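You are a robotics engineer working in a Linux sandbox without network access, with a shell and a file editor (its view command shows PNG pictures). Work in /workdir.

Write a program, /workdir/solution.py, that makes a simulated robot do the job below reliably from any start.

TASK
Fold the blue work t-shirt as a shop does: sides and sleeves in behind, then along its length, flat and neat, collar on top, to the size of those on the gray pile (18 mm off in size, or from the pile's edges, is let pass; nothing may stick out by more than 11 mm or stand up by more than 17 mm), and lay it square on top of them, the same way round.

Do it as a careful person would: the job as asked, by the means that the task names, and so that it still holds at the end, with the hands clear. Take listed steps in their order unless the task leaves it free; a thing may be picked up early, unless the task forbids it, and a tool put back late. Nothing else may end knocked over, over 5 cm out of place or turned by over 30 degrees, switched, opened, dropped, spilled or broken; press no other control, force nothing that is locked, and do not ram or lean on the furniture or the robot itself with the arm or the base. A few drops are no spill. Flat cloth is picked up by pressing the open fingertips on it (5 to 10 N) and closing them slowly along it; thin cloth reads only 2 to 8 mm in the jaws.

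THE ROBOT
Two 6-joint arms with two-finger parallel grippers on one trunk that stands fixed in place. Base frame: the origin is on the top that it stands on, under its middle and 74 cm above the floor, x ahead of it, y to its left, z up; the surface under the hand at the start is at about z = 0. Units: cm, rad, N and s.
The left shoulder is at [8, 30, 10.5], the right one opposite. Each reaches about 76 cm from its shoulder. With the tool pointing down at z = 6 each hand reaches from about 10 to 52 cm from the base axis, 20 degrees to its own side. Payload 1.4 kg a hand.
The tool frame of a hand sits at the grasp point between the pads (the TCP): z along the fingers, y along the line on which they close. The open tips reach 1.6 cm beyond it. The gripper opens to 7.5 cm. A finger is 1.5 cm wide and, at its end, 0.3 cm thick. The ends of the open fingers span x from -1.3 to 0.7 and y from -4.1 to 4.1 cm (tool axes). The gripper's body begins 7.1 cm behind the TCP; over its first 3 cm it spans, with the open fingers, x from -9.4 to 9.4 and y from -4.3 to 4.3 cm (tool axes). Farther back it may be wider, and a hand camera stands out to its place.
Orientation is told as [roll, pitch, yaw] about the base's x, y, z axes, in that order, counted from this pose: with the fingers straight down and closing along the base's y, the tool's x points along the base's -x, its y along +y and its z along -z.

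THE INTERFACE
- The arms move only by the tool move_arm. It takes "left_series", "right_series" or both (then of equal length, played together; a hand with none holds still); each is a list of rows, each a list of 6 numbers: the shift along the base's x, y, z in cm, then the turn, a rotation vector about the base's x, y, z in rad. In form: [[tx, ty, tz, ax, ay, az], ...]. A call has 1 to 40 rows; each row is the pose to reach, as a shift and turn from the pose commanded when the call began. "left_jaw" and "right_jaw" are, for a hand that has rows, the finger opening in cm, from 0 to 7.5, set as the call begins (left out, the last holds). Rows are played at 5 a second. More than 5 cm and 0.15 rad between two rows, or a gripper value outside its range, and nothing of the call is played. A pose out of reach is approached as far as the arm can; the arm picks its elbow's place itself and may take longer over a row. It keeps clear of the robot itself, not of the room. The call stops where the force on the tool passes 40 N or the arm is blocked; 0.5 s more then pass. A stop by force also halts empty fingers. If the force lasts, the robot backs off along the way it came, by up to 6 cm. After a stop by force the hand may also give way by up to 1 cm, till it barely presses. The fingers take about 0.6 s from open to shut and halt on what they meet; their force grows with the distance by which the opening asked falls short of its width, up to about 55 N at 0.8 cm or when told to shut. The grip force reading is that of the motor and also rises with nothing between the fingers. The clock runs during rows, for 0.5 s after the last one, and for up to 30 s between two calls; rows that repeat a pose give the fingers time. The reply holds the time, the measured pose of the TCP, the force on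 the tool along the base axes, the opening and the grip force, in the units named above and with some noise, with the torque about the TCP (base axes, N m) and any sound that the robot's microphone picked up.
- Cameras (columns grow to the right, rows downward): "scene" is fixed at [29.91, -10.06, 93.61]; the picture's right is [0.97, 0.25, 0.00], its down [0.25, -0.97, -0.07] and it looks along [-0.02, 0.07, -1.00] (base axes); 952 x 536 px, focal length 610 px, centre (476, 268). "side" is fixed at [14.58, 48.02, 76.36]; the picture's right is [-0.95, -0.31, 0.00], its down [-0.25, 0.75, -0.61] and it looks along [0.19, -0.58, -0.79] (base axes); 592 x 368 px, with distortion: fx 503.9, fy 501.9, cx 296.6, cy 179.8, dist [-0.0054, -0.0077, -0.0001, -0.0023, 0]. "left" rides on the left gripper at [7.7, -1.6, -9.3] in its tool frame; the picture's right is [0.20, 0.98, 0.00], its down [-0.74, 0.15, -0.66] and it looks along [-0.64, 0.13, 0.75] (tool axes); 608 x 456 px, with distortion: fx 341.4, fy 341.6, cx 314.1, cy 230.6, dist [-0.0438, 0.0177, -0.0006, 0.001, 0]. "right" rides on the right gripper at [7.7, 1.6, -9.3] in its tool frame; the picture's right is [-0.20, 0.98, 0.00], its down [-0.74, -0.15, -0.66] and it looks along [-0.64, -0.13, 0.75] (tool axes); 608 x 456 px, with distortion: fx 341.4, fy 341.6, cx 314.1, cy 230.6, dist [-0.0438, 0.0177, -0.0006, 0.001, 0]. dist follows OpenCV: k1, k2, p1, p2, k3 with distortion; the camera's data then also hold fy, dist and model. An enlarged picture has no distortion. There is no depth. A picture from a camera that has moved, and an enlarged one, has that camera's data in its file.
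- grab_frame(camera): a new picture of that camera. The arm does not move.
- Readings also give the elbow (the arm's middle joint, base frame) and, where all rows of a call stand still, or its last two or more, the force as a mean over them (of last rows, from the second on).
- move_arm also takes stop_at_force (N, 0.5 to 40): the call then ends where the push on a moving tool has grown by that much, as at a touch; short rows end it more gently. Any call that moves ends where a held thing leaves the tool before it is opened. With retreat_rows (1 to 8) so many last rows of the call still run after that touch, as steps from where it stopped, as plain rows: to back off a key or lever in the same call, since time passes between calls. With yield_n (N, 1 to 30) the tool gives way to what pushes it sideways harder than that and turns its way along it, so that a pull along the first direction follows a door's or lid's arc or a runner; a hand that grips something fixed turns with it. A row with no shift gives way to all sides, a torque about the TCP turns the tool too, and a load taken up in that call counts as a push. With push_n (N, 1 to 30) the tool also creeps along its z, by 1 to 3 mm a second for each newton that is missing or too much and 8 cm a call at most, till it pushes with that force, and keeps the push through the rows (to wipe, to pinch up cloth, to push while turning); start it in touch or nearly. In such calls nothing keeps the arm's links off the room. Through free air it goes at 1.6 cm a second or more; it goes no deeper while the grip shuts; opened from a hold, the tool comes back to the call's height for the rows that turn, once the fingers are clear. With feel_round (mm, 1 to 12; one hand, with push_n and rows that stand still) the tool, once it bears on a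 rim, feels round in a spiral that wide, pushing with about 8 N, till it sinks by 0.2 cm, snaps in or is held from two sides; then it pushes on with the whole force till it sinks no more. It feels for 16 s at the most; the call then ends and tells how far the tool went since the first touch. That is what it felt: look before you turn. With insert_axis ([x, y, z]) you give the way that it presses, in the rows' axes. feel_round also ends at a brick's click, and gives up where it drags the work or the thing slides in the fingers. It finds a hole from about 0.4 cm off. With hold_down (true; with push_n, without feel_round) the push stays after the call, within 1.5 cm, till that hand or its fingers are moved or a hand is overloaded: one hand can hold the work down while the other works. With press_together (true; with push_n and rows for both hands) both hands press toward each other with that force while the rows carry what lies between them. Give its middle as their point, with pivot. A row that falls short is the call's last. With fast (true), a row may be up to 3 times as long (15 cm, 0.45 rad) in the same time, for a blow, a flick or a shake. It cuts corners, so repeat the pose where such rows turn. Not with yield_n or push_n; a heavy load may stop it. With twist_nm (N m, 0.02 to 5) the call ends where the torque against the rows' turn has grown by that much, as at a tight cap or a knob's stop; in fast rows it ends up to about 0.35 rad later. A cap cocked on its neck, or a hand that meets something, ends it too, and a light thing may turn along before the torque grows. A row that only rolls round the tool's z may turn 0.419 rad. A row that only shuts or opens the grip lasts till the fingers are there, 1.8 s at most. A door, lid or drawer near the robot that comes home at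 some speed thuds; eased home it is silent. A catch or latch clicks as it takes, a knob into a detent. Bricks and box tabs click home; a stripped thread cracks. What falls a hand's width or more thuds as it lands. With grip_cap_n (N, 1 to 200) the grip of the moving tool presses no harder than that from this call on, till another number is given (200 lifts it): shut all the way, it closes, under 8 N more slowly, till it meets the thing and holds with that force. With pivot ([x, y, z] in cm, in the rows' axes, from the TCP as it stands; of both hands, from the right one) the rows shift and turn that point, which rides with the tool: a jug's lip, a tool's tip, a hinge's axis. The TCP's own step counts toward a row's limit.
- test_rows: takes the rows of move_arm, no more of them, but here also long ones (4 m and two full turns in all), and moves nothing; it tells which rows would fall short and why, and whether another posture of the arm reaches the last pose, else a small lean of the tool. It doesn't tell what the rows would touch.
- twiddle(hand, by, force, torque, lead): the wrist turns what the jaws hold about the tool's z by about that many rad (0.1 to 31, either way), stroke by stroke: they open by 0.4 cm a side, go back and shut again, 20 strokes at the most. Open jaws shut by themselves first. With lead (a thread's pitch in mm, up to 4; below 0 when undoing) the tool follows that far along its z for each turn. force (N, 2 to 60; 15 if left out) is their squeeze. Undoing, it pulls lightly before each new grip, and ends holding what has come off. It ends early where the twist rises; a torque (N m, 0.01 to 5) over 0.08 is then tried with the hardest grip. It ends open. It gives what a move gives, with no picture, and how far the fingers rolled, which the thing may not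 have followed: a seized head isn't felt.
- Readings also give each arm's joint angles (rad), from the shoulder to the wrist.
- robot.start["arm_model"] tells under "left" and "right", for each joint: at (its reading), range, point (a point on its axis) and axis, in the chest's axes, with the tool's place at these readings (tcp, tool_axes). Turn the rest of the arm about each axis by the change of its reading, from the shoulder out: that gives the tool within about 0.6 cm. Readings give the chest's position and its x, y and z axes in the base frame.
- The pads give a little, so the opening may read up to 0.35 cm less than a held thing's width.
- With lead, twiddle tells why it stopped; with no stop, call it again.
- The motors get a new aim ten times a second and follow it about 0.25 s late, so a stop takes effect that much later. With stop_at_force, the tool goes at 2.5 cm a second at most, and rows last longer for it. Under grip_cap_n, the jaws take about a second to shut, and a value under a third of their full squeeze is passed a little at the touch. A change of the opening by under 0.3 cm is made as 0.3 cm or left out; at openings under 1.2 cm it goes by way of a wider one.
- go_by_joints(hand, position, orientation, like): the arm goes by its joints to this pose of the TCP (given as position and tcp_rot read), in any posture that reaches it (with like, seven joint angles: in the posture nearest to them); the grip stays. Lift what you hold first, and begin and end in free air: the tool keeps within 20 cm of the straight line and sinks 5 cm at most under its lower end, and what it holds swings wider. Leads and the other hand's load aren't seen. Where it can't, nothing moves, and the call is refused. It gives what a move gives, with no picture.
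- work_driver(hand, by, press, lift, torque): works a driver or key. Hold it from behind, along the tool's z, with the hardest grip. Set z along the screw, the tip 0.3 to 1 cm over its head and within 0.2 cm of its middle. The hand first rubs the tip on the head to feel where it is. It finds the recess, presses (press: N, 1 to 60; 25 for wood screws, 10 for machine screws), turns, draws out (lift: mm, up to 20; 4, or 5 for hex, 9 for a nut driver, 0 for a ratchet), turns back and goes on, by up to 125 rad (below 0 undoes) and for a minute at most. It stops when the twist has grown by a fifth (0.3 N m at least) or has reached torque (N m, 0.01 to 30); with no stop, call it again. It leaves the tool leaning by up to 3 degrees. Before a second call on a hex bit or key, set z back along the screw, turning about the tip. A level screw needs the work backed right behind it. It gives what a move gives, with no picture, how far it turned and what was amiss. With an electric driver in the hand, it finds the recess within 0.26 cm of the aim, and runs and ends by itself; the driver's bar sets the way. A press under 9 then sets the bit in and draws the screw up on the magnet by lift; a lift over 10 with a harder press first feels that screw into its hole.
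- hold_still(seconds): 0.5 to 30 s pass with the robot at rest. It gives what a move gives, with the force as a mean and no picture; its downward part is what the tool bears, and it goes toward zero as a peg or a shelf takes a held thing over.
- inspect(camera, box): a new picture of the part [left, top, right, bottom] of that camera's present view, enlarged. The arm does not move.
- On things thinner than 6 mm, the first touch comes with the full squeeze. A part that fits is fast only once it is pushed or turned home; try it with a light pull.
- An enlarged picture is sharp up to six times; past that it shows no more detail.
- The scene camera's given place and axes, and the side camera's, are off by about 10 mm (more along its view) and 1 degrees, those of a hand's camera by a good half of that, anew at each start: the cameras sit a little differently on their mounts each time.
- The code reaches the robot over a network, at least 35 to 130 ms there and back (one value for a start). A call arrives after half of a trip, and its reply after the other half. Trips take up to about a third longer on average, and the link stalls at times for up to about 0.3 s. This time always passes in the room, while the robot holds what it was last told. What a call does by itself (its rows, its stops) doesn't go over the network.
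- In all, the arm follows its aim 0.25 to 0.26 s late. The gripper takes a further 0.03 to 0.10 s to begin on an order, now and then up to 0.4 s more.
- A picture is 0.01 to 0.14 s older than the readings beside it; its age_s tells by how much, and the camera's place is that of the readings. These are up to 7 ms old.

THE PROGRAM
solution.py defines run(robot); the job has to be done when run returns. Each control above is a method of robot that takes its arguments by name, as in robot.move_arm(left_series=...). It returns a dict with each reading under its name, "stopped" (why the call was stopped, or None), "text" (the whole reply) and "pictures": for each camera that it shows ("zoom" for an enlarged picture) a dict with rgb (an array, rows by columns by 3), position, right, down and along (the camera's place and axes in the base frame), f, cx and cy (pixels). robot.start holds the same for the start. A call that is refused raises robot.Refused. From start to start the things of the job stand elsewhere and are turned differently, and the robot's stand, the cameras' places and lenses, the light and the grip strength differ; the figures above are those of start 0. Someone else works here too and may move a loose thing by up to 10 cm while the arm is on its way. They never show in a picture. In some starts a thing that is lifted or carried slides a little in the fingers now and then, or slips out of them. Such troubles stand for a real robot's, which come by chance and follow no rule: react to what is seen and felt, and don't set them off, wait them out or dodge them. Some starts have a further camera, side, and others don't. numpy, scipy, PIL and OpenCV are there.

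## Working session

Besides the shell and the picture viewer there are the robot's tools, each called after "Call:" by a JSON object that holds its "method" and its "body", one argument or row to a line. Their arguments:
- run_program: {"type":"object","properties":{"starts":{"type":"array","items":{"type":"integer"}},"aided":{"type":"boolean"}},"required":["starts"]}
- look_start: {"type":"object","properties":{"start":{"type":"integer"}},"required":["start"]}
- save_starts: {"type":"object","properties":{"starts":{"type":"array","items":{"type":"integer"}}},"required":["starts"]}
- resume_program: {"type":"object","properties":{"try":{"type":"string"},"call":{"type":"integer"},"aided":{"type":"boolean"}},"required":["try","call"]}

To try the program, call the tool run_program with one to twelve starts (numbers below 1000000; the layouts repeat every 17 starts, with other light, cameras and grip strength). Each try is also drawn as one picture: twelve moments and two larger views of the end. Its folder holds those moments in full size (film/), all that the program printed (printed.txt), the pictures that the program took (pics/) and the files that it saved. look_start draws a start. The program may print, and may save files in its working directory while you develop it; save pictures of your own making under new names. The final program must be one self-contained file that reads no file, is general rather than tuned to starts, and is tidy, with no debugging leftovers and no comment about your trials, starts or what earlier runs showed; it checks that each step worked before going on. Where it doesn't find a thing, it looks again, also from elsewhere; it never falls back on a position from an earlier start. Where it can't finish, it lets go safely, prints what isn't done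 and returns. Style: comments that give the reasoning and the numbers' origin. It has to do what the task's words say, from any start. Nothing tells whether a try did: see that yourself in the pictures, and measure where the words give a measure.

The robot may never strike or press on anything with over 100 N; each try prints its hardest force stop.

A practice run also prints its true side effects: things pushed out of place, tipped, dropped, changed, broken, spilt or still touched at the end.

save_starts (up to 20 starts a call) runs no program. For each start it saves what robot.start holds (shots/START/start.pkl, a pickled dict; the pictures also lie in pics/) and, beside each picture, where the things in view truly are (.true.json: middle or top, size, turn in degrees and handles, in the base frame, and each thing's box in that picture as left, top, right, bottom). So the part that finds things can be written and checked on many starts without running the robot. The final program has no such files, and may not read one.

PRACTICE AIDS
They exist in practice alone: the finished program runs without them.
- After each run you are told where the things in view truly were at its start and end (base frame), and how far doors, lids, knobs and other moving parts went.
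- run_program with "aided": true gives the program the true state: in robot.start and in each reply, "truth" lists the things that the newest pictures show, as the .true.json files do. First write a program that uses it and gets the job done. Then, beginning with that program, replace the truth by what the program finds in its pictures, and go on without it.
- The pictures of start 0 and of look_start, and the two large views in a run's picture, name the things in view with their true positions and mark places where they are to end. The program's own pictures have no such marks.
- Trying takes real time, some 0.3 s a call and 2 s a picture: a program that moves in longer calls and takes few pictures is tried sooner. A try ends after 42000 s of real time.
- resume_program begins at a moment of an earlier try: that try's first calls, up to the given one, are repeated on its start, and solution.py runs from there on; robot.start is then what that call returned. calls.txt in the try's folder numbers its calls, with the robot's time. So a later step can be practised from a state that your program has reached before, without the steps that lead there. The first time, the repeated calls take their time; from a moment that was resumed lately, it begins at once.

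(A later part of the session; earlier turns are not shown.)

```bash
cd /workdir; cat src/3_vision.py
```

```text
# ---------------------------------------------------------------- the things
# Outlines are measured from pictures, in cm.  A shirt's heading runs from its collar to its hem,
# which on a folded one is from the collar to the fold.

# The spread shirt, from the back of its neck: collar point, shoulder, sleeve, armpit, hem.
HALF_SHIRT = np.array([[0, 0], [-0.15, 2.2], [-0.6, 4.3], [-1.65, 5.8], [-0.5, 6.85], [1.45, 12.1],
                       [3.45, 17.2], [9.55, 27.45], [10.55, 28.15], [20.25, 22.1], [18.65, 18.23],
                       [48.15, 18.23]])
SHIRT = np.vstack([HALF_SHIRT * [1, -1], HALF_SHIRT[:0:-1]])
SHIRT_Z = 0.3

# A gray folded shirt, from its middle; it fills 24.4 by 21.5 cm.
FOLDED = np.array([[10.9, -9.1], [11.6, -3.7], [11.8, 2.3], [11.3, 9.4], [9.3, 9.5], [5.3, 10.2],
                   [-8.2, 10.3], [-9.8, 9.3], [-10.5, 5.7], [-11.8, 4.3], [-11, 0], [-11.6, -2.7],
                   [-11.6, -9.3], [-9.2, -9.3], [-8.3, -10.6], [2.7, -9.9], [8.7, -9.2]])
HALF_SIZE = np.array([12.2, 10.75])
PILE_GEAR = np.array([5.7, -0.7])              # the yellow print on the upper shirt
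LOWER_SHIRT = np.array([-0.6, -0.4, rad(-3)])  # the lower shirt's pose in the upper one's axes
PILE_Z = 4.1


# ---------------------------------------------------------------- pictures

class View:
    """A picture, its camera, and what the robot itself hides in it."""

    def __init__(self, picture, balls, hand=None, tip=None, tool=None, opening=0.0):
        smooth = cv2.GaussianBlur(picture["rgb"].astype(np.float32), (0, 0), 1.0)
        red, green, blue = np.moveaxis(smooth, -1, 0)
        total = red + green + blue + 30    # shares ignore the exposure; 30 drowns the dark noise
        self.red, self.light, self.white = red, total, np.minimum(red, blue)
        self.blueness = (blue - red) / total    # 0.2 to 0.3 on the shirt, up to 0.13 on the post
        self.blue = self.blueness > 0.1
        self.yellow = (green - blue) / total > 0.17
        self.lens = np.array([[picture["f"], 0, picture["cx"]],
                              [0, picture.get("fy", picture["f"]), picture["cy"]], [0, 0, 1.0]])
        self.distortion = np.array(picture.get("dist", np.zeros(5)), float)
        self.place = np.array(picture["position"], float)
        self.turn = Rotation.from_matrix(np.array([picture[k] for k in ("right", "down", "along")]).T)
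        self.told = self.place, self.turn, tip, tool
        self.balls, self.hand, self.tip, self.tool, self.opening = balls, hand, tip, tool, opening

    def correct(self, mounts, slack):
        """Apply the mount's error (shift and turn; on a hand, in the tool's axes) and the wrist's."""
        place, turn, tip, tool = self.told
        frame, mount = (np.eye(3), mounts[2]) if self.hand is None else (tool, mounts[self.hand])
        self.place, self.turn = place + frame @ mount[:3], Rotation.from_rotvec(frame @ mount[3:]) * turn
        if self.hand is not None:
            wrist = Rotation.from_rotvec(slack_turn(self.hand, tip, tool, slack[self.hand]))
            self.tip, self.tool = tip + np.r_[slack[self.hand, 3:], 0], wrist.as_matrix() @ tool
            self.place, self.turn = self.tip + wrist.apply(self.place - tip), wrist * self.turn
        return self

    def sights(self, pixels):
        """Lines of sight through the pixels, in the camera's axes."""
        if len(pixels) == 0:
            return np.zeros((0, 3))
        flat = cv2.undistortPoints(np.asarray(pixels, float)[:, None], self.lens, self.distortion)
        return np.c_[flat[:, 0], np.ones(len(pixels))]

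    def on_level(self, sights, z):
        """Where the lines of sight cross height z, and the pixels per cm there."""
        rays = sights @ self.turn.as_matrix().T
        depth = (z - self.place[2]) / np.minimum(rays[:, 2], -0.01)
        return self.place[:2] + rays[:, :2] * depth[:, None], self.lens[0, 0] / depth

    def sights_to(self, points, z):
        seen = (np.c_[points, np.broadcast_to(z, len(points))] - self.place) @ self.turn.as_matrix()
        return seen / np.maximum(seen[:, 2:], 1e-3)

    def sample(self, image, points, z):
        """The image's values at base points (..., 2) at height z; NaN outside the picture."""
        sights = self.sights_to(points.reshape(-1, 2), z)
        sights = np.c_[np.clip(sights[:, :2], -1.5, 1.5), np.ones(len(sights))]
        pixels = cv2.projectPoints(sights, np.zeros(3), np.zeros(3), self.lens, self.distortion)[0]
        values = map_coordinates(image.astype(np.float32), pixels[:, 0, ::-1].T, order=1, cval=np.nan)
        return values.reshape(points.shape[:-1])

    def clear(self, sights, room=2):
        """Which lines of sight pass the robot by, with so many cm of room."""
        rays = sights @ self.turn.as_matrix().T
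        rays /= np.linalg.norm(rays, axis=1, keepdims=True)
        free = rays[:, 2] < -0.3
        for hand, balls in enumerate(self.balls):
            if hand == self.hand:
                # Its own fingers make a wedge in the tool's plane x = 0.7.
                eye, way = (self.place - self.tip) @ self.tool, rays @ self.tool
                hit = eye + way * ((0.7 - eye[0]) / np.minimum(way[:, :1], -1e-6))
                free &= (hit[:, 2] > 0.5) | (abs(abs(hit[:, 1]) - self.opening / 2) > 0.5 - hit[:, 2] / 3)
            else:
                miss = np.linalg.norm(np.cross(rays[:, None], balls - self.place), axis=-1)
                free &= (miss > RADII + room).all(1)
        return free

    def blue_edge(self):
        """Lines of sight to the blue cloth's edge, every third pixel, where nothing hides it."""
        mask = cv2.morphologyEx(self.blue.astype(np.uint8), cv2.MORPH_OPEN, np.ones((3, 3)))
        mask = cv2.morphologyEx(mask, cv2.MORPH_CLOSE, np.ones((7, 7)))
        contours = cv2.findContours(mask, cv2.RETR_EXTERNAL, cv2.CHAIN_APPROX_NONE)[0]
        found, steps = [np.zeros((0, 3))], np.arange(-5, 7.1, 0.5)
        for contour in contours:
            points = contour[:, 0].astype(float)
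            normals = unit(heading(np.roll(points, -4, 0) - np.roll(points, 4, 0)) + np.pi / 2)[::3]
            points = points[::3]

            def across(image, offsets):
                at = points[:, None] + normals[:, None] * offsets[:, None]
                return map_coordinates(image.astype(np.float32), [at[..., 1], at[..., 0]], order=1, cval=-1)

            if cv2.contourArea(contour) < 400 or np.percentile(across(self.blueness, steps[:1]), 70) < 0.16:
                continue
            # Colour is blurred more than brightness, so against the table the step in red is used.
            # A step more than 2.5 px out is the rim of a shadow.
            red = across(self.red, steps)
            shift = steps[np.diff(red).argmax(1)] + 0.25
            on_table = (red[:, -1] > 1.8 * red[:, 0] + 15) & (shift < 2.5)
            printed = (across(self.blue | self.yellow, np.arange(6, 20, 2)) > 0.5).sum(1) > 1
            sights = self.sights(points + normals * (shift * on_table)[:, None])
            unhidden = np.where(on_table, self.clear(sights, 0), self.clear(sights))
            found.append(sights[(red.min(1) >= 0) & ~printed & unhidden])
        return np.vstack(found)

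    def fingertips(self):
        """Line of sight to the hand's own shut fingertips, if they show against the cloth."""
        rows, columns = np.mgrid[-10:26, -20:21]
        wedge = (rows > 0) & (abs(columns) < 4.5 + 0.33 * rows)
        left, top = np.int32(self.lens[:2, 2] - [65, 95])    # they are some 45 px above the centre
        window = ~(self.blue | self.yellow)[top:top + 130, left:left + 130]
        fit = cv2.matchTemplate(window.astype(np.float32), wedge.astype(np.float32), cv2.TM_SQDIFF)
        misfit, _, (column, row), _ = cv2.minMaxLoc(fit)
        return self.sights([[left + column + 20, top + row + 10]] if misfit < 0.12 * wedge.size else [])

    def gears(self, z):
        """Middles of the yellow prints, taken to lie at height z, each with whether it is on blue."""
        mask = cv2.morphologyEx(self.yellow.astype(np.uint8), cv2.MORPH_OPEN, np.ones((3, 3)))
        for contour in cv2.findContours(mask, cv2.RETR_EXTERNAL, cv2.CHAIN_APPROX_NONE)[0]:
            rim = self.on_level(self.sights(contour[:, 0]), z)[0]
            middle, radius = cv2.minEnclosingCircle(rim.astype(np.float32))
            if 2.5 < radius < 5.5 and in_work_area(rim).all():    # the print is 7.8 cm across
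                around = self.sample(self.blue, middle + 5 * unit(np.arange(0, 6.3, 0.3)), z)
                yield np.array(middle), np.nansum(around) > 5


def in_work_area(points):
    """On the table before the robot; there are blue and yellow things elsewhere in the room."""
    return (points[:, 0] > 0) & (points[:, 0] < 72) & (abs(points[:, 1]) < 68)


def blue_outline(view, z):
    points = view.on_level(view.blue_edge(), z)[0]
    return points[in_work_area(points)]


def match(polygon, points, guess, widths=(4, 4, 2, 2, 1, 0.7, 0.7), spread=(20, 20, 1)):
    """The pose near guess that lays the polygon on the points, and the share that then fits."""
    own = to_own(guess, points)
    change, left = robust_fit(lambda x: outside(polygon, to_own(x, own)), spread, widths)
    return shifted(guess, change[:2]) + [0, 0, change[2]], np.mean(abs(left) < 1.5 * widths[-1])


def find_spread_shirt(view, polygon=SHIRT, enough=0.65):
    """The shirt's pose, tried from twelve headings, or None."""
    points = blue_outline(view, SHIRT_Z)
    if len(points) < 60:
        return None
    middle = (points.min(0) + points.max(0)) / 2
    tries = [match(polygon, points[::5], np.r_[middle - [23, polygon[:, 1].mean()] @ axes(a), a],
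                   (8, 8, 4, 4, 2, 2, 1)) for a in rad(np.arange(-150, 181, 30))]
    pose, share = match(polygon, points, max(tries, key=lambda t: t[1])[0])
    return np.r_[pose[:2], wrap(pose[2])] if share > enough else None


def calibrate(views, shirt):
    """Fit the shirt's pose, the cameras' mounts and the hands' slack to the shirt's known outline.

    The fingertips, which the hands' cameras see and the readings place, tie it all to the base.
    The spreads are the errors that the robot's description gives.  Returns pose, mounts (left,
    right, scene), slack and the share of the outline that fits.
    """
    edges = [view.blue_edge()[::2] for view in views]
    edges = [e[in_work_area(view.on_level(e, SHIRT_Z)[0])] for view, e in zip(views, edges)]
    tips = [(view, sight) for view in views if view.hand is not None for sight in view.fingertips()]

    def split(x):
        return shirt + x[:3], x[3:21].reshape(3, 6), x[21:].reshape(2, 5)

    def residuals(x):
        pose, mounts, slack = split(x)
        points, scales = zip(*[v.correct(mounts, slack).on_level(e, SHIRT_Z) for v, e in zip(views, edges)])
        found = [outside(SHIRT, to_own(pose, np.vstack(points))) * np.concatenate(scales)]
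        for view, sight in tips:
            tip = view.tip + view.tool @ [0.4, 0, 0]    # the tips' corner on the camera's side
            found.append(np.repeat(view.lens @ (view.sights_to([tip[:2]], tip[2])[0] - sight), 6))
        return np.concatenate(found)

    spread = ([3, 3, 0.04] + ([0.4] * 3 + [0.008] * 3) * 2 + [1, 1, 2] + [0.015] * 3
              + ([0.05] * 3 + [0.3] * 2) * 2)
    x, left = robust_fit(residuals, spread, (40, 40, 20, 15, 8, 8, 4, 4, 3, 3))
    return *split(x), np.mean(abs(left) < 4)


def pile_edges(view, upper, reach):
    """Where the pile's rim shows against the table, looked for within reach of where it is expected.

    Returns rows of: the rim's point and normal in the upper shirt's axes, and the point seen.
    Each shirt is taken as its outline at two heights.
    """
    sides = np.roll(FOLDED, -1, 0) - FOLDED
    counts = np.ceil(np.linalg.norm(sides, axis=1) / 0.7).astype(int)
    rim = np.vstack([p + np.outer((np.arange(n) + 0.5) / n, s) for p, s, n in zip(FOLDED, sides, counts)])
    normals = np.repeat(unit(heading(sides) - np.pi / 2), counts, 0)
    lower = shifted(upper, LOWER_SHIRT[:2]) + [0, 0, LOWER_SHIRT[2]]
    levels = [(upper, 3.6), (upper, 2.7), (lower, 1.5), (lower, 0.5)]
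    steps, found = np.arange(-reach, reach, 0.08), [np.zeros((0, 6))]
    for pose, z in levels:
        sights = view.sights_to(to_base(pose, rim), z)
        outermost = view.clear(sights)
        for other, other_z in levels:
            outermost &= outside(FOLDED, to_own(other, view.on_level(sights, other_z)[0])) > -0.01
        if outermost.any():
            points, out = rim[outermost], normals[outermost]
            across = to_base(pose, points[:, None] + out[:, None] * steps[:, None])
            light = view.sample(view.light, across, z)
            rise = np.nan_to_num(light[:, 4:] - light[:, :-4]) / np.nan_to_num(light, nan=1).max(1, keepdims=True)
            rows, best = np.arange(len(points)), rise.argmax(1) + 2
            near = abs(steps - steps[best, None]) < 0.6
            gray = np.where(near, view.sample(view.blue, across, z), 0).sum(1) < 1
            seen = np.c_[to_own(upper, to_base(pose, points)), out @ axes(pose[2] - upper[2]), across[rows, best]]
            found.append(seen[gray & (rise.max(1) > 0.12)])
    return np.vstack(found)


def fit_pile(view, guess, spread, reaches):
    """The upper gray shirt's pose, and how many cm of rim bear it out."""
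    def residuals(x):
        return ((to_own(guess + x, seen[:, 4:]) - seen[:, :2]) * seen[:, 2:4]).sum(1)

    pose = guess
    for reach in reaches:
        seen = pile_edges(view, pose, reach)
        change, left = robust_fit(residuals, spread, np.maximum(reach * np.array([0.6, 0.4, 0.25, 0.25]), 0.7))
        pose = guess + change
    return pose, 0.7 * np.sum(abs(left) < 0.45)


def best_pile(view, guesses, enough):
    """The pile's pose that most rim bears out, starting from the guesses; None if not enough does."""
    tries = sorted((fit_pile(view, guess, (1.5, 1.5, 0.2), (3, 1.5)) for guess in guesses), key=lambda t: t[1])
    tries = [fit_pile(view, pose, (3, 3, 0.3), (2, 1.5, 1)) for pose, _ in tries[-4:]]
    pose, support = max(tries, key=lambda t: t[1], default=(None, 0))
    return pose if support > enough else None


def find_pile(view):
    """The pile's pose, from the print that is not on blue and the rim round it, or None."""
    return best_pile(view, [np.r_[gear - PILE_GEAR @ axes(a), a] for gear, on_blue in view.gears(PILE_Z)
                            if not on_blue for a in rad(np.arange(-160, 181, 20))], 30)


def pile_near(view, rough):
    """The pile's pose within about 3 cm of a rough one, or None; a side and a corner are enough."""
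    return best_pile(view, rough + [[0, 0, 0], [2, 0, 0], [-2, 0, 0], [0, 2, 0], [0, -2, 0]], 15)


def side_line(points, side, start, end):
    """Line (slope, offset) through a side's points between start and end along the own x.

    Points within the line count for less: white lettering on an edge looks like a notch.
    """
    points = points[(points[:, 0] > start) & (points[:, 0] < end) & (points[:, 1] * side > 6)]
    if len(points) < 6 or np.ptp(points[:, 0]) < 0.3 * (end - start):
        return None
    line = np.polyfit(*points.T, 1)
    for _ in range(5):
        beyond = side * (points[:, 1] - np.polyval(line, points[:, 0]))
        line = np.polyfit(*points.T, 1, w=1 / (1 + np.maximum(beyond / 1.5, -beyond / 0.4) ** 2))
    return line


def square_up(points, pose, half_length):
    """Lay a rectangle on an outline, starting from pose.

    Its heading is the mean of the two sides' and the front edge's.  Returns the pose, the lines of
    the left, right and front edges in its axes, and its half length; or None if an edge is missing.
    """
    for _ in range(4):
        own = to_own(pose, points)
        lines = [side_line(own, side, 4 - half_length, half_length - 1.5) for side in (1, -1)]
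        lines.append(side_line(own[own[:, 0] > half_length - 4, ::-1], 1, -7.5, 7.5))
        back = own[(own[:, 0] < -6) & (abs(own[:, 1]) < 9), 0]
        if any(line is None for line in lines) or len(back) < 6:
            return None
        left, right, front = lines
        half_length = (front[1] - back.min()) / 2
        middle = [front[1] - half_length, (left[1] + right[1]) / 2]
        pose = np.r_[to_base(pose, middle), pose[2] + np.arctan((left[0] + right[0] - front[0]) / 3)]
    return pose, lines, half_length


def find_folded(view, z, near):
    """square_up() for the blue cloth, wherever it lies, heading within 45 degrees of near."""
    points = blue_outline(view, z)
    if len(points) < 40:
        return None
    angle = rad(cv2.minAreaRect(points.astype(np.float32))[2])
    angle = near + wrap(4 * (angle - near)) / 4
    own = points @ axes(angle).T
    middle = (own.min(0) + own.max(0)) / 2 @ axes(angle)
    return square_up(points, np.r_[middle, angle], np.ptp(own[:, 0]) / 2)


def lettering(view, near, z):
    """The pose of the white lettering across the chest, which lies within 4 cm of near; or None."""
    grid = np.mgrid[-4:4:0.1, -7.5:7.5:0.1].reshape(2, -1).T
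    white = np.nan_to_num(view.sample(view.white, to_base(near, grid), z))
    cloth, ink = np.percentile(white, [50, 98])
    points = grid[white > (cloth + ink) / 2]
    if ink < 1.6 * cloth or len(points) < 200:
        return None
    line = np.array([0, np.median(points[:, 0])])
    for width in (2, 1.2, 1):    # the letters are 1.3 cm high
        points = points[abs(points[:, 0] - np.polyval(line, points[:, 1])) < width]
        line = np.polyfit(points[:, 1], points[:, 0], 1)
    if np.ptp(points[:, 1]) < 9:
        return None
    middle = (points[:, 1].min() + points[:, 1].max()) / 2
    return shifted(near, [np.polyval(line, middle), middle]) - [0, 0, np.arctan(line[0])]


def folded_outline(view, pile):
    """The outline of the shirt that lies on the pile, which is near that pose.

    The camera sees its lowest layer on the near side and its highest on the far side; either way
    that is the height which puts the rim inmost.
    """
    sights, middle = view.blue_edge(), pile[None, :2]
    low, high = (view.on_level(sights, PILE_Z + layer)[0] for layer in (0.5, 1.9))
    points = np.where(distances(low, middle) < distances(high, middle), low, high)
    return points[in_work_area(points)]


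def as_polygon(points):
    """An outline round the origin as an anticlockwise polygon, with a corner every 6 degrees."""
    sectors = np.floor(heading(points) / rad(6))
    return np.array([np.median(points[sectors == sector], axis=0) for sector in np.unique(sectors)])


def find_shape(view, shape, guess):
    """The folded shirt's pose, from what shows of its known outline (a third will do), or None."""
    points = folded_outline(view, guess)
    if len(points) < 40:
        return None
    pose, share = match(shape, points, guess, (8, 8, 4, 4, 2, 1, 0.7, 0.7), (10, 10, 0.3))
    return pose if share > 0.6 else None
```

```bash
cd /workdir; cat src/4_arms.py; cat dev/debug.py
```

```text
# ---------------------------------------------------------------- moving

BOTH = [LEFT, RIGHT]
# Two places beside the work, from which the hands hide none of it.
PARKED = np.array([[[24, 52, 14, rad(30), 0, 0], [29, -48, 12, rad(10), 0, 0]],
                   [[17, 57, 14, rad(60), 0, 0], [27, -55, 14, rad(-20), 0, 0]]])
EMPTY = 0.12    # a single layer of cloth, doubled by the pinch, reads 0.17 cm


class Arms:
    """Plays rows of states for both hands, and takes pictures."""

    def __init__(self, robot):
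        self.robot, self.last = robot, robot.start
        self.sent = [self.read(hand) for hand in BOTH]
        self.learn(np.zeros((3, 6)), np.zeros((2, 5)))

    def learn(self, mounts, slack):
        self.mounts, self.slack = mounts, slack
        self.aim = self.states(self.sent)

    def read(self, hand):
        turn = Rotation.from_euler("xyz", self.last[HANDS[hand] + "_tcp_rot"])
        return np.array(self.last[HANDS[hand] + "_position"]), turn.as_matrix() @ DOWN

    def states(self, poses):
        """The true states that belong to two TCPs with their axes, as the robot counts them."""
        found = []
        for hand, (tcp, frame) in enumerate(poses):
            tip, slack = tcp + TIP * frame[:, 2], self.slack[hand]
            turn = Rotation.from_rotvec(slack_turn(hand, tip, frame, slack)) * Rotation.from_matrix(frame @ DOWN)
            yaw, tilt, lean = turn.as_euler("ZXY") * [1, 1, -1]
            outward = heading(tip[:2] - FEET[hand])
            found.append(np.r_[tip + np.r_[slack[3:], 0], outward + wrap(yaw - outward), tilt, lean])
        return np.array(found)

    def where(self):
        return self.states([self.read(hand) for hand in BOTH])

    def widths(self):
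        return np.array([self.last[name + "_gripper_width"] for name in HANDS])

    def look(self, camera):
        picture = self.robot.grab_frame(camera=camera)["pictures"][camera]
        balls = [arm_shape(hand, state, self.slack[hand])[1] for hand, state in enumerate(self.where())]
        if camera not in HANDS:
            return View(picture, balls).correct(self.mounts, self.slack)
        hand = HANDS.index(camera)
        tcp, frame = self.read(hand)
        view = View(picture, balls, hand, tcp + TIP * frame[:, 2], frame, self.widths()[hand])
        return view.correct(self.mounts, self.slack)

    def play(self, rows, **options):
        """Go through the rows, the first of which stands for the present aim.  False if cut short."""
        rows = np.concatenate([self.aim[None], rows[1:]])
        # A row may be 5 cm and 0.15 rad long; longer ones are divided.
        frames = tool_axes(rows)
        turns = np.arccos(np.clip(((frames[1:] * frames[:-1]).sum((-1, -2)) - 1) / 2, -1, 1))
        lengths = np.maximum(np.linalg.norm(np.diff(rows[..., :3], axis=0), axis=-1) / 4.7, turns / 0.14)
        parts = 1 + lengths.max(1).astype(int)
        rows = np.concatenate([np.linspace(a, b, n + 1)[1:] for a, b, n in zip(rows, rows[1:], parts)])
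        for call in np.array_split(rows, (len(rows) + 39) // 40):
            series, ends = {}, []
            for hand, (start, start_frame) in enumerate(self.sent):
                tcp, frame = command(hand, call[:, hand], self.slack[hand])
                turn = Rotation.from_matrix(frame @ start_frame.T).as_rotvec()
                series[HANDS[hand] + "_series"] = np.c_[tcp - start, turn].round(5).tolist()
                ends.append((tcp[-1], frame[-1]))
            self.last = self.robot.move_arm(**series, **options)
            self.sent, self.aim = ends, call[-1].copy()
            if self.last["stopped"] or "out of reach" in self.last["text"]:
                self.sent, self.aim = [self.read(hand) for hand in BOTH], self.where()
                return False
        return True

    def go(self, goal, step=4.4, **options):
        count = int(np.linalg.norm((goal - self.aim)[:, :3], axis=1).max() / step) + 2
        return self.play(np.linspace(self.aim, goal, count), **options)

    def at_height(self, hands, z, states=None):
        states = np.array(self.aim if states is None else states)
        states[hands, 2] = z
        return states

    def reachable(self, states):
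        return settle([states], [1, 0.3, 0.3], self.slack)[0]

    def steer(self, way, step):
        """Rows from the present aim along the way, within the arms' limits."""
        rows = paced([self.aim, *way], step)
        stiffness = np.tile([1, 0.3, 0.6], (len(rows), 2, 1))
        stiffness[0] = 1e4
        return settle(rows, stiffness, self.slack)

    def travel(self, goal, height=10, **options):
        """Empty hands go straight up, across at least at that height, and down to the goal."""
        for attempt in range(3):
            start, end = (self.at_height(BOTH, np.maximum(s[:, 2], height), s) for s in (self.aim, goal))
            # If they were in each other's way, one goes after the other.
            first = [np.array([start[LEFT], end[RIGHT]]), np.array([end[LEFT], start[RIGHT]])]
            rows = paced([self.aim, start, *first[:attempt][-1:], end, goal], 4.2, 0.11)
            stiffness = np.full((len(rows), 1, 1), 0.05)
            stiffness[[0, -1]] = 1e4
            self.play(settle(rows, stiffness, self.slack), **options)
            if abs((self.aim - goal) * [1, 1, 1, 8, 8, 8]).max() < 1:
                return
        raise GiveUp("the hands' way is blocked")

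    def set_jaws(self, hands, opening):
        self.go(self.aim, grip_cap_n=40, **jaws(hands, opening))
        for _ in range(3):
            if abs(self.widths()[hands] - opening).max() > 1.6:
                self.go(self.aim)

    def press(self, hands, floor, force):
        """Set the fingertips on cloth that lies at about the height floor, with that force.

        Friction spoils the force readings, so the arm's own give is used: it presses with
        225 / r newtons for each cm that its aim lies too deep, r cm from its first axis.
        """
        self.go(self.at_height(hands, floor - 0.7), step=1.7)
        here = self.where()
        depth = here[:, 2] - force * np.linalg.norm(here[:, :2] - FEET, axis=1) / 225
        self.go(self.at_height(hands, depth[hands]))

    def pinch(self, hands, opening, floor, force, thickness):
        """Pinch up cloth from just above it.  A hand that gets too few layers tries again, harder."""
        for attempt in range(3):
            if attempt:
                self.go(self.at_height(hands, floor + 1))
                self.set_jaws(hands, min(opening + attempt * 0.75, 7.5))
                self.go(self.at_height(hands, floor + 3))
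            self.press(hands, floor, force + 1.5 * attempt)
            self.set_jaws(hands, 0)
            hands = [hand for hand in hands if self.widths()[hand] < thickness]
            if not hands:
                return
        if self.widths()[hands].min() < EMPTY:
            raise GiveUp("the fingers get no hold of the cloth")

    def carry(self, hands, rows):
        """Play the rows from the nearest one on, and go on after a stop while those hands hold cloth."""
        for _ in range(4):
            rows = rows[np.linalg.norm((rows - self.aim)[..., :3], axis=(1, 2)).argmin():]
            done = len(rows) < 2 or self.play(rows)
            if np.any(self.widths()[hands] < EMPTY):
                return False
            if done:
                return True
            rows = rows[1:]
        return False

    def let_go(self, opening):
        """Open both hands and draw the fingers out along their own length."""
        self.set_jaws(BOTH, opening)
        back_off = np.c_[3 * tool_axes(self.aim)[..., 2], np.zeros((2, 3))]
        self.play(self.steer([self.aim - back_off], 3))


def jaws(hands, opening):
    return {HANDS[hand] + "_jaw": opening for hand in hands}




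# ================================================================ practice hooks
import json, time, sys, traceback
np.set_printoptions(suppress=True, precision=2, linewidth=220)
V = dict(DEFAULT)
STAGE = ['s', 0]; T0 = time.time(); CALLS = [0]; LASTPILE = {}
def log(*a):
    with open('log.txt', 'a') as f: print(*a, file=f)
def snap(arms, *cams):
    for c in cams:
        try: arms.robot.grab_frame(camera=c)
        except arms.robot.Refused: pass
class Spy:
    def __init__(s, r): s.r = r; s.start = s.last = r.start; s.Refused = r.Refused; s.arms = None; s.moved = True
    def move_arm(s, **a):
        o = s.last = s.r.move_arm(**a); CALLS[0] += 1; s.moved = True; return o
    def grab_frame(s, camera):
        if camera == 'side' and 'side' not in s.start['pictures'] and not RESUME: raise s.Refused('none')
        o = s.r.grab_frame(camera=camera); CALLS[0] += 1; p = o['pictures'][camera]
        STAGE[1] += s.moved; s.moved = False; tag = '%s%02d' % tuple(STAGE)
        cv2.imwrite(f'{tag}_{camera}.jpg', p['rgb'][..., ::-1], [1, 95])
        json.dump({**{k: np.asarray(v).tolist() for k, v in p.items() if k != 'rgb'}, 'truth': o.get('truth'), 'mounts': s.arms.mounts.tolist(), 'slack': s.arms.slack.tolist(),
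                   'read': {k: np.asarray(v).tolist() for k, v in s.last.items() if k.startswith(('left', 'right'))}}, open(f'{tag}_{camera}.json', 'w'))
        for t in o.get('truth') or []:
            if 'blue' in t['name'] and camera == 'scene': log('  TRUTH', tag, CALLS[0], json.dumps({k: v for k, v in t.items() if k not in ('box', 'name')}))
            if 'gray' in t['name'] and LASTPILE.get(t['centre'][2] > 2) != (t['centre'], t['yaw']):
                LASTPILE[t['centre'][2] > 2] = (t['centre'], t['yaw']); log('  PILE', tag, t['centre'], t['yaw'] - 90)
        return {k: v for k, v in o.items() if k != 'truth'}
_play = Arms.play
def play(self, rows, **kw):
    self.robot.arms = self; m = margins(np.asarray(rows), self.slack); want = np.array(rows[-1]); ok = _play(self, rows, **kw); o = self.last
    who = '<'.join(f.name for f in traceback.extract_stack()[-2:-5:-1])
    log(f"[{CALLS[0]}] {STAGE[0]} {who} n={len(rows)-1} t={o['t']:.1f} real={time.time()-T0:.0f}", '' if m.min() > 0 else f"!! margin {m.min():.2f} at {np.unravel_index(m.argmin(), m.shape)[0]}:{m.min(0).argmin()}")
    for h, x in enumerate(self.where()):
        if np.ptp(np.asarray(rows)[:, h], axis=0).max() > .05 or HANDS[h] + '_jaw' in kw:
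            log('    ', HANDS[h], x[:3], np.degrees(x[3:]).round(), 'err', (x - want[h])[:3], 'F', o[HANDS[h] + '_ft_force'], 'w', o[HANDS[h] + '_gripper_width'])
    extra = [l for l in o['text'].split('\n') if not l.startswith(('left_', 'right_', 't:', 'chest', 'stops so far', 'left joints', 'right joints'))]; extra = [l.replace(' hand out of reach, approached as far as the arm can', '') for l in extra]
    if extra and extra != ['']: log('     !! TEXT', extra)
    return ok
Arms.play = play
def staged(name, letter):
    f = globals()[name]
    def g(*a, **k):
        l = letter(*a) if callable(letter) else letter
        if l != STAGE[0]: STAGE[:] = [l, 0]
        return f(*a, **k)
    globals()[name] = g
staged('fold_side', lambda arms, side, *a: 'a' if side == FAR else 'b'); staged('fold_onto_pile', 'c'); staged('fetch_pile', 'q'); staged('lift_strip', 'g')
staged('lay_on_pile', 'h'); staged('put_back', 'f')
def hook(name, before=None, after=None):
    f = globals()[name]
    def g(*a, **k):
        if before: before(*a)
        r = f(*a, **k)
        if after: after(r, *a)
        return r
    globals()[name] = g
def dg(p): return None if p is None else np.r_[p[:2], np.degrees(p[2])]
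hook('calibrate', after=lambda r, *a: log('cal', r[3], np.degrees(r[2][:, :3]).ravel(), r[2][:, 3:].ravel()))
hook('locate_pile', after=lambda r, *a: log('pile', dg(r)))
hook('beside', after=lambda r, strip, home: log('BESIDE', dg(r), 'strip', dg(strip[0])))
hook('lettering', after=lambda r, v, near, z: log('letters', None if r is None else np.r_[to_own(near, r[:2]), np.degrees(r[2] - near[2])], dg(near)))
hook('lay_on_pile', before=lambda arms, pile: log('LAYON', dg(pile)))
hook('collar_end_off', after=lambda r, *a: log('OFF', '%s%02d' % tuple(STAGE), r))
hook('follow', after=lambda r, arms, pose, path: path[0][1] > 20 and snap(arms, 'scene'))
hook('lay_on_pile', after=lambda r, arms, pile: (STAGE.__setitem__(slice(None), ['e', 0]), arms.travel(arms.reachable(PARKED[0]), 11), snap(arms, 'scene', 'side')))
hook('outline_on', after=lambda r, *a: log('JUDGE', None if r is None else edges_off(r)))
hook('put_back', before=lambda arms, *a: snap(arms, 'side'), after=lambda r, *a: log('BACKOK', r))
hook('next_stop', before=lambda pile, home, side: log('BACK', side, to_own(home, pile[:2]), round(np.degrees(pile[2] - home[2]))))
def low_views(arms, pile):
    keep = list(STAGE); STAGE[:] = ['v', 10 * keep[1]]
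    for a in (90, 40):
        yaw = rad([-a, a]); arms.travel(arms.reachable(over(pile, -20 * unit(yaw), 2.5, yaw, 0, rad(35))), 11, **jaws(BOTH, 7.5)); snap(arms, 'left', 'right')
    arms.travel(arms.reachable(PARKED[0]), 11); STAGE[:] = keep
def finish(arms, pile):
    for step in V['finish']:
        if step == 'V': low_views(arms, pile); continue
        if step[0] == 'S': square_sides(arms, pile, *step[1:])
        else: pat_flat(arms, pile, step)
        arms.travel(arms.reachable(PARKED[0]), 11); snap(arms, 'scene')
_run = run
RESUME = {}
def run(robot):
    spy = Spy(robot)
    V.update(VAR.get(round(float(robot.start['pictures']['scene']['position'][0]), 2), {})); log(V); exec(V.get('all', '') + '\n' + V.get('do', ''), globals())
    try: _run(spy)
    except Exception: log('!! CRASH', traceback.format_exc()); raise
    STAGE[:] = ['z', 0]; snap(spy.arms, 'scene', 'side')
```

```bash
cd /workdir; cat src/5_job.py
```

```text
# ---------------------------------------------------------------- finding things

def over(pose, points, z, yaw, tilt=0.0, lean=0.0):
    """States for both hands, from places and yaws in the pose's own axes."""
    states = np.zeros((2, 6))
    states[:, :2], states[:, 2] = to_base(pose, points), z
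    states[:, 3], states[:, 4], states[:, 5] = pose[2] + np.asarray(yaw), tilt, lean
    return states


def left_only(state):
    return np.array([state, PARKED[0, RIGHT]])


def observe(arms, find, what):
    """What find() makes of the scene with the hands out of the way, and that view."""
    for place in PARKED:
        arms.travel(arms.reachable(place))
        view = arms.look("scene")
        found = find(view)
        if found is not None:
            return found, view
    raise GiveUp(what + " is not to be seen")


def survey(arms):
    """Calibrate cameras and hands on the spread shirt."""
    # Each hand's camera looks at its end of the shirt twice, turned by 35 degrees in between,
    # which tells the error of its mount from that of the wrist.
    stops = [([[38, 4], [8, 5]], rad([-115, -65])), ([[42, 0], [10, 0]], rad([-150, -30]))]
    for _ in range(3):
        shirt, view = observe(arms, find_spread_shirt, "the spread blue shirt")
        if abs(wrap(shirt[2] - np.pi / 2)) > rad(45):
            raise GiveUp("the shirt doesn't lie with its hem to the left hand and its collar to the right")
        views = [view]
        for points, yaws in stops:
            arms.travel(arms.reachable(over(shirt, points, 13, yaws)), **jaws(BOTH, 0))
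            views += [arms.look(camera) for camera in ("left", "right", "scene")]
        _, mounts, slack, share = calibrate(views, shirt)
        if share > 0.7:
            arms.learn(mounts, slack)
            return
    raise GiveUp("the cameras don't agree on where the shirt lies")


def above(arms, pose):
    """The left hand's place for a picture of a whole folded shirt from 36 cm, past its shut fingers."""
    away = pose[:2] - FEET[LEFT]
    place = FEET[LEFT] + max(np.linalg.norm(away) - 9, 27) * unit(heading(away))
    return arms.reachable(left_only(np.r_[place, 26, heading(away) + rad(100), rad(-28), rad(-23)]))


def locate_pile(arms, expected=None):
    """The pile's pose in the scene picture.  If too little of it shows there, the left camera seeks it."""
    arms.travel(arms.reachable(PARKED[1]), **jaws([LEFT], 0))
    scene = arms.look("scene")
    pile = find_pile(scene)
    if pile is None and expected is not None:
        pile = pile_near(scene, expected)
    for place in ([42, 40, 0], [45, 20, 0], [38, 55, 0], [30, 35, 0]):
        if pile is None:
            arms.travel(above(arms, np.array(place)))
            rough = find_pile(arms.look("left"))
            pile = None if rough is None else pile_near(scene, rough)
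    if pile is None:
        raise GiveUp("the gray pile is not to be seen")
    return pile


def approach(arms, hands, find, what, plan, opening, floor):
    """Find the cloth, plan on it and bring the hands over their grips; anew if it has been moved."""
    for _ in range(4):
        found, before = observe(arms, find, what)
        legs = plan(found)
        arms.travel(arms.at_height(hands, floor + 3, legs[0][0]), **jaws(hands, opening))
        hull = cv2.convexHull(blue_outline(before, floor).astype(np.float32))[:, 0]
        now = blue_outline(arms.look("scene"), floor)
        now = now[before.clear(before.sights_to(now, floor))]
        if np.sum(outside(hull, now) > 1.0) < 10:
            return found, legs
    raise GiveUp(what + " doesn't stay in its place")


def plan_legs(arms, legs, level=False):
    """Settle the legs of one hold together.

    The first row stands for the pinch and the last 3 cm down to it; there both fingers must be level.
    """
    rows = np.concatenate([legs[0][:1] + [0, 0, 3, 0, 0, 0]] + [leg[1:] for leg in legs])
    stiffness = np.tile([3, 1e4, 0.6] if level else [3, 0.3, 0.6], (len(rows), 2, 1))
    stiffness[0] = [10, 1e4, 3]
    rows = settle(rows, stiffness, arms.slack)
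    ends = np.cumsum([0] + [len(leg) - 1 for leg in legs])
    return [rows[a:b + 1] for a, b in zip(ends, ends[1:])]


def plan_slide(arms, hands, z, poses, places, yaws, leans=0.0):
    rows = [over(pose, places, z, yaws, 0, leans) for a, b in zip(poses, poses[1:]) for pose in np.linspace(a, b, 6)]
    return plan_legs(arms, [paced([row if hands == BOTH else left_only(row[LEFT]) for row in rows], 2.0, 0.07)], True)


def slide(arms, hands, z, rows, force):
    """Slide cloth over the table under spread fingertips, which start just above it.

    Cloth grips cloth better than it grips the table, so all layers go along.
    """
    arms.press(hands, z, force)
    here = arms.where()
    for hand in hands:
        give = np.linalg.norm(rows[:, hand, :2] - FEET[hand], axis=1)
        rows[:, hand, 2] = here[hand, 2] - force * give / 225
    arms.play(rows)
    arms.play(arms.steer([arms.at_height(hands, z + 4)], 2.2))


# ---------------------------------------------------------------- the sides

FAR, NEAR = -1, 1    # the sign of each side in the shirt's own axes
# Where the line of a side's fold is pinched, at the hem and at the shoulder.  The fold's roundness
# adds the rest of the pile's half width; the hem is kept narrower, so that it hides under the top.
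SIDE_GRIPS = np.array([[44.15, 8.9], [3.35, 9.2]])
# Each row: inward and up at the hem, inward and up at the shoulder, degrees of tilt.  The heights
# are what hangs from each hand: 9 cm of side at the hem, 18 cm of sleeve at the shoulder.
SIDE_PATH = np.array([[0, 0.4, 0, 0.4, 0], [1, 3.5, 1.5, 6, 0], [3, 6.5, 5, 12, 0], [6, 9.4, 10, 17.4, 6],
                      [10.9, 9.9, 15.7, 18.2, 15], [9.9, 6.3, 14.7, 16.2, 21], [5.4, 4.9, 7, 12, 30],
                      [1.5, 3.2, 2, 7, 30], [-1.5, 2, -1.5, 2.8, 30], [-3, 1.5, -3, 1.5, 30]])


def with_sides_in(sides):
    """The shirt's outline with those sides folded away."""
    across = np.clip(SHIRT[:, 1], -10 if FAR in sides else -99, 10 if NEAR in sides else 99)
    return np.c_[SHIRT[:, 0], across]


def plan_side(arms, shirt, side, inset):
    """Lift the line of the fold until the side hangs, carry it inward, and lay it back outward.

    The hanging side meets the table on the inner side of the line, so it ends up behind the front.
    """
    grips, path = (SIDE_GRIPS - [0, inset]) * [1, side], SIDE_PATH.copy()
    if side == FAR:    # a hem that lies near the robot is drawn farther out, to leave room for the hand
        path[5:, 0] -= np.clip(31 - to_base(shirt, [48, 0])[0], 0, 10) * np.array([0.1, 0.35, 0.65, 0.9, 1])
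    # The cameras point away from each other, unless the right wrist can't roll that far.
    roll = wrap(shirt[2] - heading(to_base(shirt, grips[RIGHT] + [0, 3]) - FEET[RIGHT]))
    yaws = np.array([-np.pi, -np.pi if roll > rad(118) else 0])
    way, span = [], np.linalg.norm(grips[LEFT] - grips[RIGHT])
    for row in path:
        points = grips - np.outer(row[[0, 2]], [0, side])
        points[LEFT, 0] -= span - np.sqrt(span ** 2 - np.sum((row[:2] - row[2:4]) ** 2))
        way.append(over(shirt, points, row[[1, 3]], yaws, -side * np.cos(yaws) * rad(row[4])))
    return plan_legs(arms, [paced(way[:5], 2.1), paced(way[4:], 2.1)])


def fold_side(arms, side, done):
    before, after = with_sides_in(done), with_sides_in(done + [side])
    for inset in (0, 1):
        _, (up, down) = approach(arms, BOTH, lambda view: find_spread_shirt(view, before), "the blue shirt",
                                 lambda shirt: plan_side(arms, shirt, side, inset), 4, SHIRT_Z)
        arms.pinch(BOTH, 4, SHIRT_Z, 8.5, EMPTY)
        arms.carry([], down if arms.carry(BOTH, up) else up[::-1])    # if a hand has lost it, it is laid back
        arms.let_go(3.5)
        shirt, view = observe(arms, lambda view: find_spread_shirt(view, after, 0.5), "the blue shirt")
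        across = to_own(shirt, blue_outline(view, SHIRT_Z))[:, 1]
        edge = max(np.sort(folded * across)[-4] for folded in done + [side])
        if edge < 12.5:
            return
    raise GiveUp("a side or sleeve still shows")


# ---------------------------------------------------------------- strip and pile side by side
# A folded shirt that hangs from one hand falls open, and only the left hand reaches the pile.  So
# the pile is fetched to where both hands reach it, the last fold is laid on it, and it is put back.

STRIP_Z = 0.6
LAG = 0.8    # by which the soft joints leave a slid thing short
# The two slides of the strip: its rough heading before, its pose after, and for each hand the place
# on it, the yaw and the lean.  Angles are in degrees.  The poses keep both hands within their reach.
TURNS = [(90, (37, -11, 28), [[17, -5.5], [-14, 5.5]], [-90, -60], [20, 0]),
         (30, (39, -17.5, 4), [[-10, 5], [20, -4]], [-100, 0], [35, 20])]


def find_strip(view):
    return find_folded(view, STRIP_Z, 0.1)


def turn_strip(arms):
    """Turn the strip to point away from the robot, before the right arm and clear of the pile.

    Cloth ahead of the fingers would wrinkle, so each end is led by the edge that goes first.  The
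    hem end leaves the left hand's reach halfway, where the hands change ends.
    """
    for before, goal, places, yaws, leans in TURNS:
        def plan(strip):
            return plan_slide(arms, BOTH, STRIP_Z, [strip[0], np.r_[goal[:2], rad(goal[2])]], places, rad(yaws), rad(leans))

        _, (rows,) = approach(arms, BOTH, lambda view: find_folded(view, STRIP_Z, rad(before)), "the narrowed shirt",
                              plan, 7.5, STRIP_Z)
        slide(arms, BOTH, STRIP_Z, rows, 6)


def beside(strip, home):
    """The pile's place for the last fold, as straight below home as both hands reach.

    It is 2.5 cm or more from the strip's edge and 31 cm from its middle, which leaves room for the
    left hand's camera while that hand pinches the strip.
    """
    pose, (left, _, _), _ = strip
    angle = rad(-3)
    place = np.array([np.clip(home[0] + (home[1] - 11) * np.tan((angle + home[2]) / 2), 38, 39.5), 0, angle])
    rim = to_own(pose, to_base(place, FOLDED))
    place[1] = max(np.max(np.polyval(left, rim[:, 0]) + 2.5 - rim[:, 1]) / np.cos(pose[2]), pose[1] + 31)
    return place


def arc(start, end):
    """Poses on the even turn from start to end and on by the lag; and where to lead the pile for it.

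    Friction acts on the pile as on a ring of 8.8 cm radius.  So it turns about a pivot at distance
    r when it is led by the point at 8.8 ** 2 / r on the other side of its middle.
    """
    turn, chord = wrap(end[2] - start[2]) + 1e-6, end[:2] - start[:2]
    length = np.linalg.norm(chord) + 1e-6
    shares = np.linspace(0, 1 + LAG / max(length, 2), 7)
    places = length * np.sin(shares * turn / 2) / np.sin(turn / 2) * unit(heading(chord) + (shares - 1) * turn / 2).T
    lead = np.clip(8.8 ** 2 * turn / length, -6, 6) * unit(heading(chord) - start[2] - (turn + np.pi) / 2)
    return start + np.c_[places.T, shares * turn], lead


def next_stop(pile, target, side):
    """The end and the length of the next push on that side (1 is the left), straight away from it.

    A long way is made of two arcs that join smoothly.  The last arc can't mend both place and
    heading, so it goes by the place while that is far and by the heading when it is near.
    """
    chord, ahead = target[:2] - pile[:2], pile[2] - side * np.pi / 2
    length, veer, turn = np.linalg.norm(chord), wrap(heading(chord) - ahead), wrap(target[2] - pile[2])
    if length > 20:
        length, turn = length / 2 / np.cos(turn / 4), 2 * veer - turn / 2
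    else:
        turn += np.clip((2 * veer - turn) * length ** 2 / (length ** 2 + 12 ** 2), -0.25, 0.25)
        length *= np.cos(veer - turn / 2)
    return np.r_[pile[:2] + length * unit(ahead + turn / 2), pile[2] + turn], length


def push_pile(arms, pile, goal, side):
    """Push the lower shirt by that side, with both fingers just above the table; the rest rides on it."""
    poses, lead = arc(pile, goal)

    def outside_of(pose, gap, z):
        place = [0.6 * lead[0] - 0.5, side * (HALF_SIZE[1] + 0.5 + gap)]
        return left_only(over(pose, place, z, side * np.pi / 2, 0, rad(-15))[LEFT])

    way = [outside_of(pile, 2.8, 2), outside_of(pile, 2.3, 0.9), *(outside_of(pose, 0, 0.9) for pose in poses),
           outside_of(poses[-1], 2, 1.5), outside_of(poses[-1], 2.8, 6)]
    rows = settle(paced(way, 1.7), [3, 10, 0.6], arms.slack)
    arms.travel(rows[0], 12, **jaws([LEFT], 7.5))
    arms.carry([], rows)


def slide_pile(arms, pile, goal):
    """Slide the pile under the fingertips: in any direction, but not far, since the upper shirt may slip."""
    poses, lead = arc(pile, goal)
    (rows,) = plan_slide(arms, [LEFT], PILE_Z, poses, lead, 0)
    arms.travel(arms.at_height([LEFT], PILE_Z + 4, rows[0]), **jaws([LEFT], 7.5))
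    slide(arms, [LEFT], PILE_Z, rows, 8)


def fetch_pile(arms, places):
    """Bring the pile beside the strip.  places holds its home, and gets each later pose added."""
    strip, _ = observe(arms, find_strip, "the narrowed shirt")
    target = beside(strip, places[0])
    for _ in range(6):
        ahead, aside, turn = places[-1] - target
        if abs(ahead) < 2 and -1.3 < aside < 2.5 and abs(turn) < rad(7):
            return
        if aside > 5:
            places.append(next_stop(places[-1], target, 1)[0])
            push_pile(arms, places[-2], places[-1], 1)
        else:
            places.append(target)
            slide_pile(arms, places[-2], target)
        places[-1] = locate_pile(arms, places[-1])
    raise GiveUp("the pile doesn't come within reach of both hands")


# ---------------------------------------------------------------- the length

# The hands pinch this far from the strip's middle line: deep enough to hold both folded sides
# shut, and as near to each other as they can come when they lean outward by LEAN degrees.
GRIP, LEAN = 4.3, 31
# Rows of: forward, up, apart, degrees of tilt.  Each half hangs 23.5 cm long, so at 27.5 cm the
# ends just reach the pile's top.  Drawing the hands a little apart keeps the cloth from sagging.
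LIFT = np.array([[0, 0.5, 0, 0], [-2, 6, 0, 0], [-5.5, 13, 0.1, 5], [-9, 19, 0.2, 10], [-11, 25, 0.2, 16],
                 [-11.3, 27.5, 0.2, 16]])
LAY = np.array([[-16.9, 27.3, 0.2, 20], [-15, 26.2, 0.2, 18], [-9.8, 23.7, 0.2, 12], [-1.8, 15.6, 0.2, 5],
                [5, 9.1, 0.2, 0], [7.7, 7.1, 0.3, 0], [9.7, 6.3, 0.4, 0]])
LAY_AIM = np.array([0.3, -0.1, rad(1.5)])    # from the pile's pose; the farther arm gives more
FOLD_AT = 0.3
COLLAR_X = -11.4     # the middle of a folded shirt's back edge
NEAR_ENOUGH = 0.8    # under half of what is let pass


def find_fold_line(view):
    """The pose of the strip's middle, where it is to be folded, or None.

    That is just below the lettering, which tells the weave's direction even where the strip lies
    a little bent.
    """
    strip = find_strip(view)
    if strip is None or strip[2] < 21:
        return None
    letters = lettering(view, strip[0], 0.8)
    line = shifted(strip[0], [FOLD_AT - 0.6, 0]) if letters is None else shifted(letters, [FOLD_AT, 0])
    left, right = (side_line(to_own(line, blue_outline(view, STRIP_Z)), side, -6, 6) for side in (1, -1))
    if left is None or right is None:
        return None
    return shifted(line, [0, (left[1] + right[1]) / 2])


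def across_strip(pose, path):
    return [over(pose, [[on, GRIP + apart], [on, -GRIP - apart]], z, rad([-90, 90]), rad([tilt, -tilt]), rad(LEAN))
            for on, z, apart, tilt in path]


def follow(arms, pose, path):
    """Carry the fold along the path, slowly, since a swing lets the folded sides fall open."""
    rows = paced([arms.aim, *across_strip(pose, path)], 1.0, 0.12)
    stiffness = np.tile([3, 0.3, 0.6], (len(rows), 2, 1))
    stiffness[0], stiffness[-4:] = 1e4, 3
    arms.carry([], settle(rows, stiffness, arms.slack))


def lift_strip(arms):
    """Lift the strip by its middle until both halves hang free, above the height of the pile."""
    def plan(line):
        return plan_legs(arms, [paced(across_strip(line, LIFT), 2.8, 0.12)])

    for _ in range(3):
        _, (up,) = approach(arms, BOTH, find_fold_line, "the narrowed shirt", plan, 7.5, STRIP_Z)
        arms.pinch(BOTH, 7.5, 0.5, 8, 0.3)
        if arms.carry(BOTH, up):
            return
        arms.carry([], up[::-1])
        arms.let_go(4)
    raise GiveUp("the shirt slips from the fingers")


def collar_end_off(view, pile):
    """How far the collar end lies ahead and to the left of its place on the pile; None if it is hidden."""
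    x, y = to_own(pile, blue_outline(view, PILE_Z + 0.7)).T
    back, sides = x[(x < -6) & (abs(y) < 7)], [y[(x < -2) & (side * y > 7)] for side in (1, -1)]
    aside = [np.sign(side[0]) * (np.percentile(abs(side), 80) - HALF_SIZE[1]) for side in sides if len(side) > 5]
    return np.array([back.mean() - COLLAR_X, np.mean(aside)]) if len(back) > 5 and aside else None


def lay_on_pile(arms, pile):
    """Let the hanging ends meet the pile's back edge, and lay both halves forward from there.

    The hands place the fold, but the collar end lands as it hangs.  So it is looked at before they
    let go, and a miss is lifted and laid again, shifted and turned about the fold.
    """
    aim = shifted(pile, LAY_AIM[:2]) + [0, 0, LAY_AIM[2]]
    follow(arms, aim, LAY)
    for _ in range(2):
        off = collar_end_off(arms.look("scene"), pile)
        if off is None or abs(off).max() < NEAR_ENOUGH or arms.widths().min() < EMPTY:
            break
        follow(arms, aim, LAY[::-1])
        ahead, aside = np.clip(off, -3, 3)
        aim = shifted(aim, [-ahead, -aside / 2]) + [0, 0, aside / 20]
        follow(arms, aim, LAY)
    arms.let_go(4)
    arms.travel(arms.reachable(arms.at_height(BOTH, 12)), 12)


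def square_sides(arms, pile, stations, reach):
    """Nudge the sides in between the shut hands, as one squares a stack; they spread while they hang.

    The fingertips come in under what droops over the pile's edges, and rise over those edges.
    """
    way = [(stations[0], 14.5, 9), *((x, half, 4.5) for x in stations for half in (14, reach, reach, 13)),
           (stations[-1], 14, 9)]
    way = [over(pile, [[x, half], [x, -half]], z, 0, rad([-4, 4])) for x, half, z in way]
    (rows,) = plan_legs(arms, [paced(way, 1.0)])
    arms.travel(rows[0], 11, **jaws(BOTH, 0))
    arms.carry([], rows)
    arms.travel(arms.reachable(PARKED[0]), 11)


def left_over(pose, x, y, z, yaw):
    return left_only(over(pose, [x, y], z, yaw)[LEFT])


def pat_flat(arms, pile, spots):
    """Press the fold down where the pinches have left it standing, and then where the sleeves cross."""
    for x, y, yaw in spots:
        arms.travel(settle([left_over(pile, x, y, 10, rad(yaw))], [3, 1e4, 0.3], arms.slack)[0], 10, **jaws([LEFT], 7.5))
        arms.press([LEFT], 5.2, 8)
        arms.play(arms.steer([arms.at_height([LEFT], 10)], 2.5))


def finish(arms, pile):
    square_sides(arms, pile)
    pat_flat(arms, pile, (10, 5, -2))


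def outline_on(view, pile):
    """The outline of the shirt on the pile, in the pile's axes; None unless it shows all round."""
    points = to_own(pile, folded_outline(view, pile))
    return as_polygon(points) if len(np.unique(np.floor(heading(points) / rad(20)))) >= 16 else None


def edges_off(outline):
    """By how much the shirt's back, right, front and left edges stand out beyond the pile's."""
    return np.r_[-outline.min(0), outline.max(0)] - np.tile(HALF_SIZE, 2)


# ---------------------------------------------------------------- the pile's way home

def put_back(arms, pile, home, outline):
    """Push the pile home; the outline of the shirt on top, if there is one, tells where it has got to."""
    def find(view, expected):
        return pile_near(view, expected) if outline is None else find_shape(view, outline, expected)

    for _ in range(4):
        goal, length = next_stop(pile, home, -1)
        if length < 2:
            break
        push_pile(arms, pile, goal, -1)
        arms.travel(arms.reachable(PARKED[1]), 13, **jaws([LEFT], 0))
        pile = find(arms.look("scene"), goal)
        if pile is None:
            arms.travel(above(arms, goal), 13)
            pile = find(arms.look("left"), goal)
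        if pile is None:
            return False
    return np.linalg.norm(pile[:2] - home[:2]) < 5 and abs(wrap(pile[2] - home[2])) < rad(30)


# ---------------------------------------------------------------- the job

def fold_onto_pile(arms):
    """Fold the strip in half onto the pile.  Once the pile has been fetched it is put back in any case."""
    turn_strip(arms)
    places, outline = [locate_pile(arms)], None
    try:
        fetch_pile(arms, places)
        lift_strip(arms)
        # The hands hide part of the pile now, so this look only tells whether it has been moved.
        seen = pile_near(arms.look("scene"), places[-1])
        if seen is not None and np.linalg.norm(seen[:2] - places[-1][:2]) > 1.2:
            places.append(seen)
        lay_on_pile(arms, places[-1])
        finish(arms, places[-1])
        outline, _ = observe(arms, lambda view: outline_on(view, places[-1]), "the shirt on the pile")
    finally:
        if len(places) > 1 and not put_back(arms, places[-1], places[0], outline):
            raise GiveUp("the pile isn't seen to be back in its place")
    if abs(edges_off(outline)).max() > 1.8:
        raise GiveUp("an edge of the shirt is %.1f cm off the pile's" % abs(edges_off(outline)).max())


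def run(robot):
    arms = Arms(robot)
    to_do = "folding the shirt and laying it square on the pile"
    try:
        survey(arms)
        fold_side(arms, FAR, [])
        fold_side(arms, NEAR, [FAR])
        to_do = "folding the shirt along its length, square onto the pile"
        fold_onto_pile(arms)
        print("Done: the folded shirt lies on the pile.")
    except (GiveUp, robot.Refused) as reason:
        print("Not done: %s (%s)." % (to_do, reason))
    try:
        arms.set_jaws(BOTH, 5)
        arms.travel(arms.reachable(PARKED[1]), 14)
    except (GiveUp, robot.Refused) as reason:
        print("The hands are open but not parked (%s)." % reason)
```

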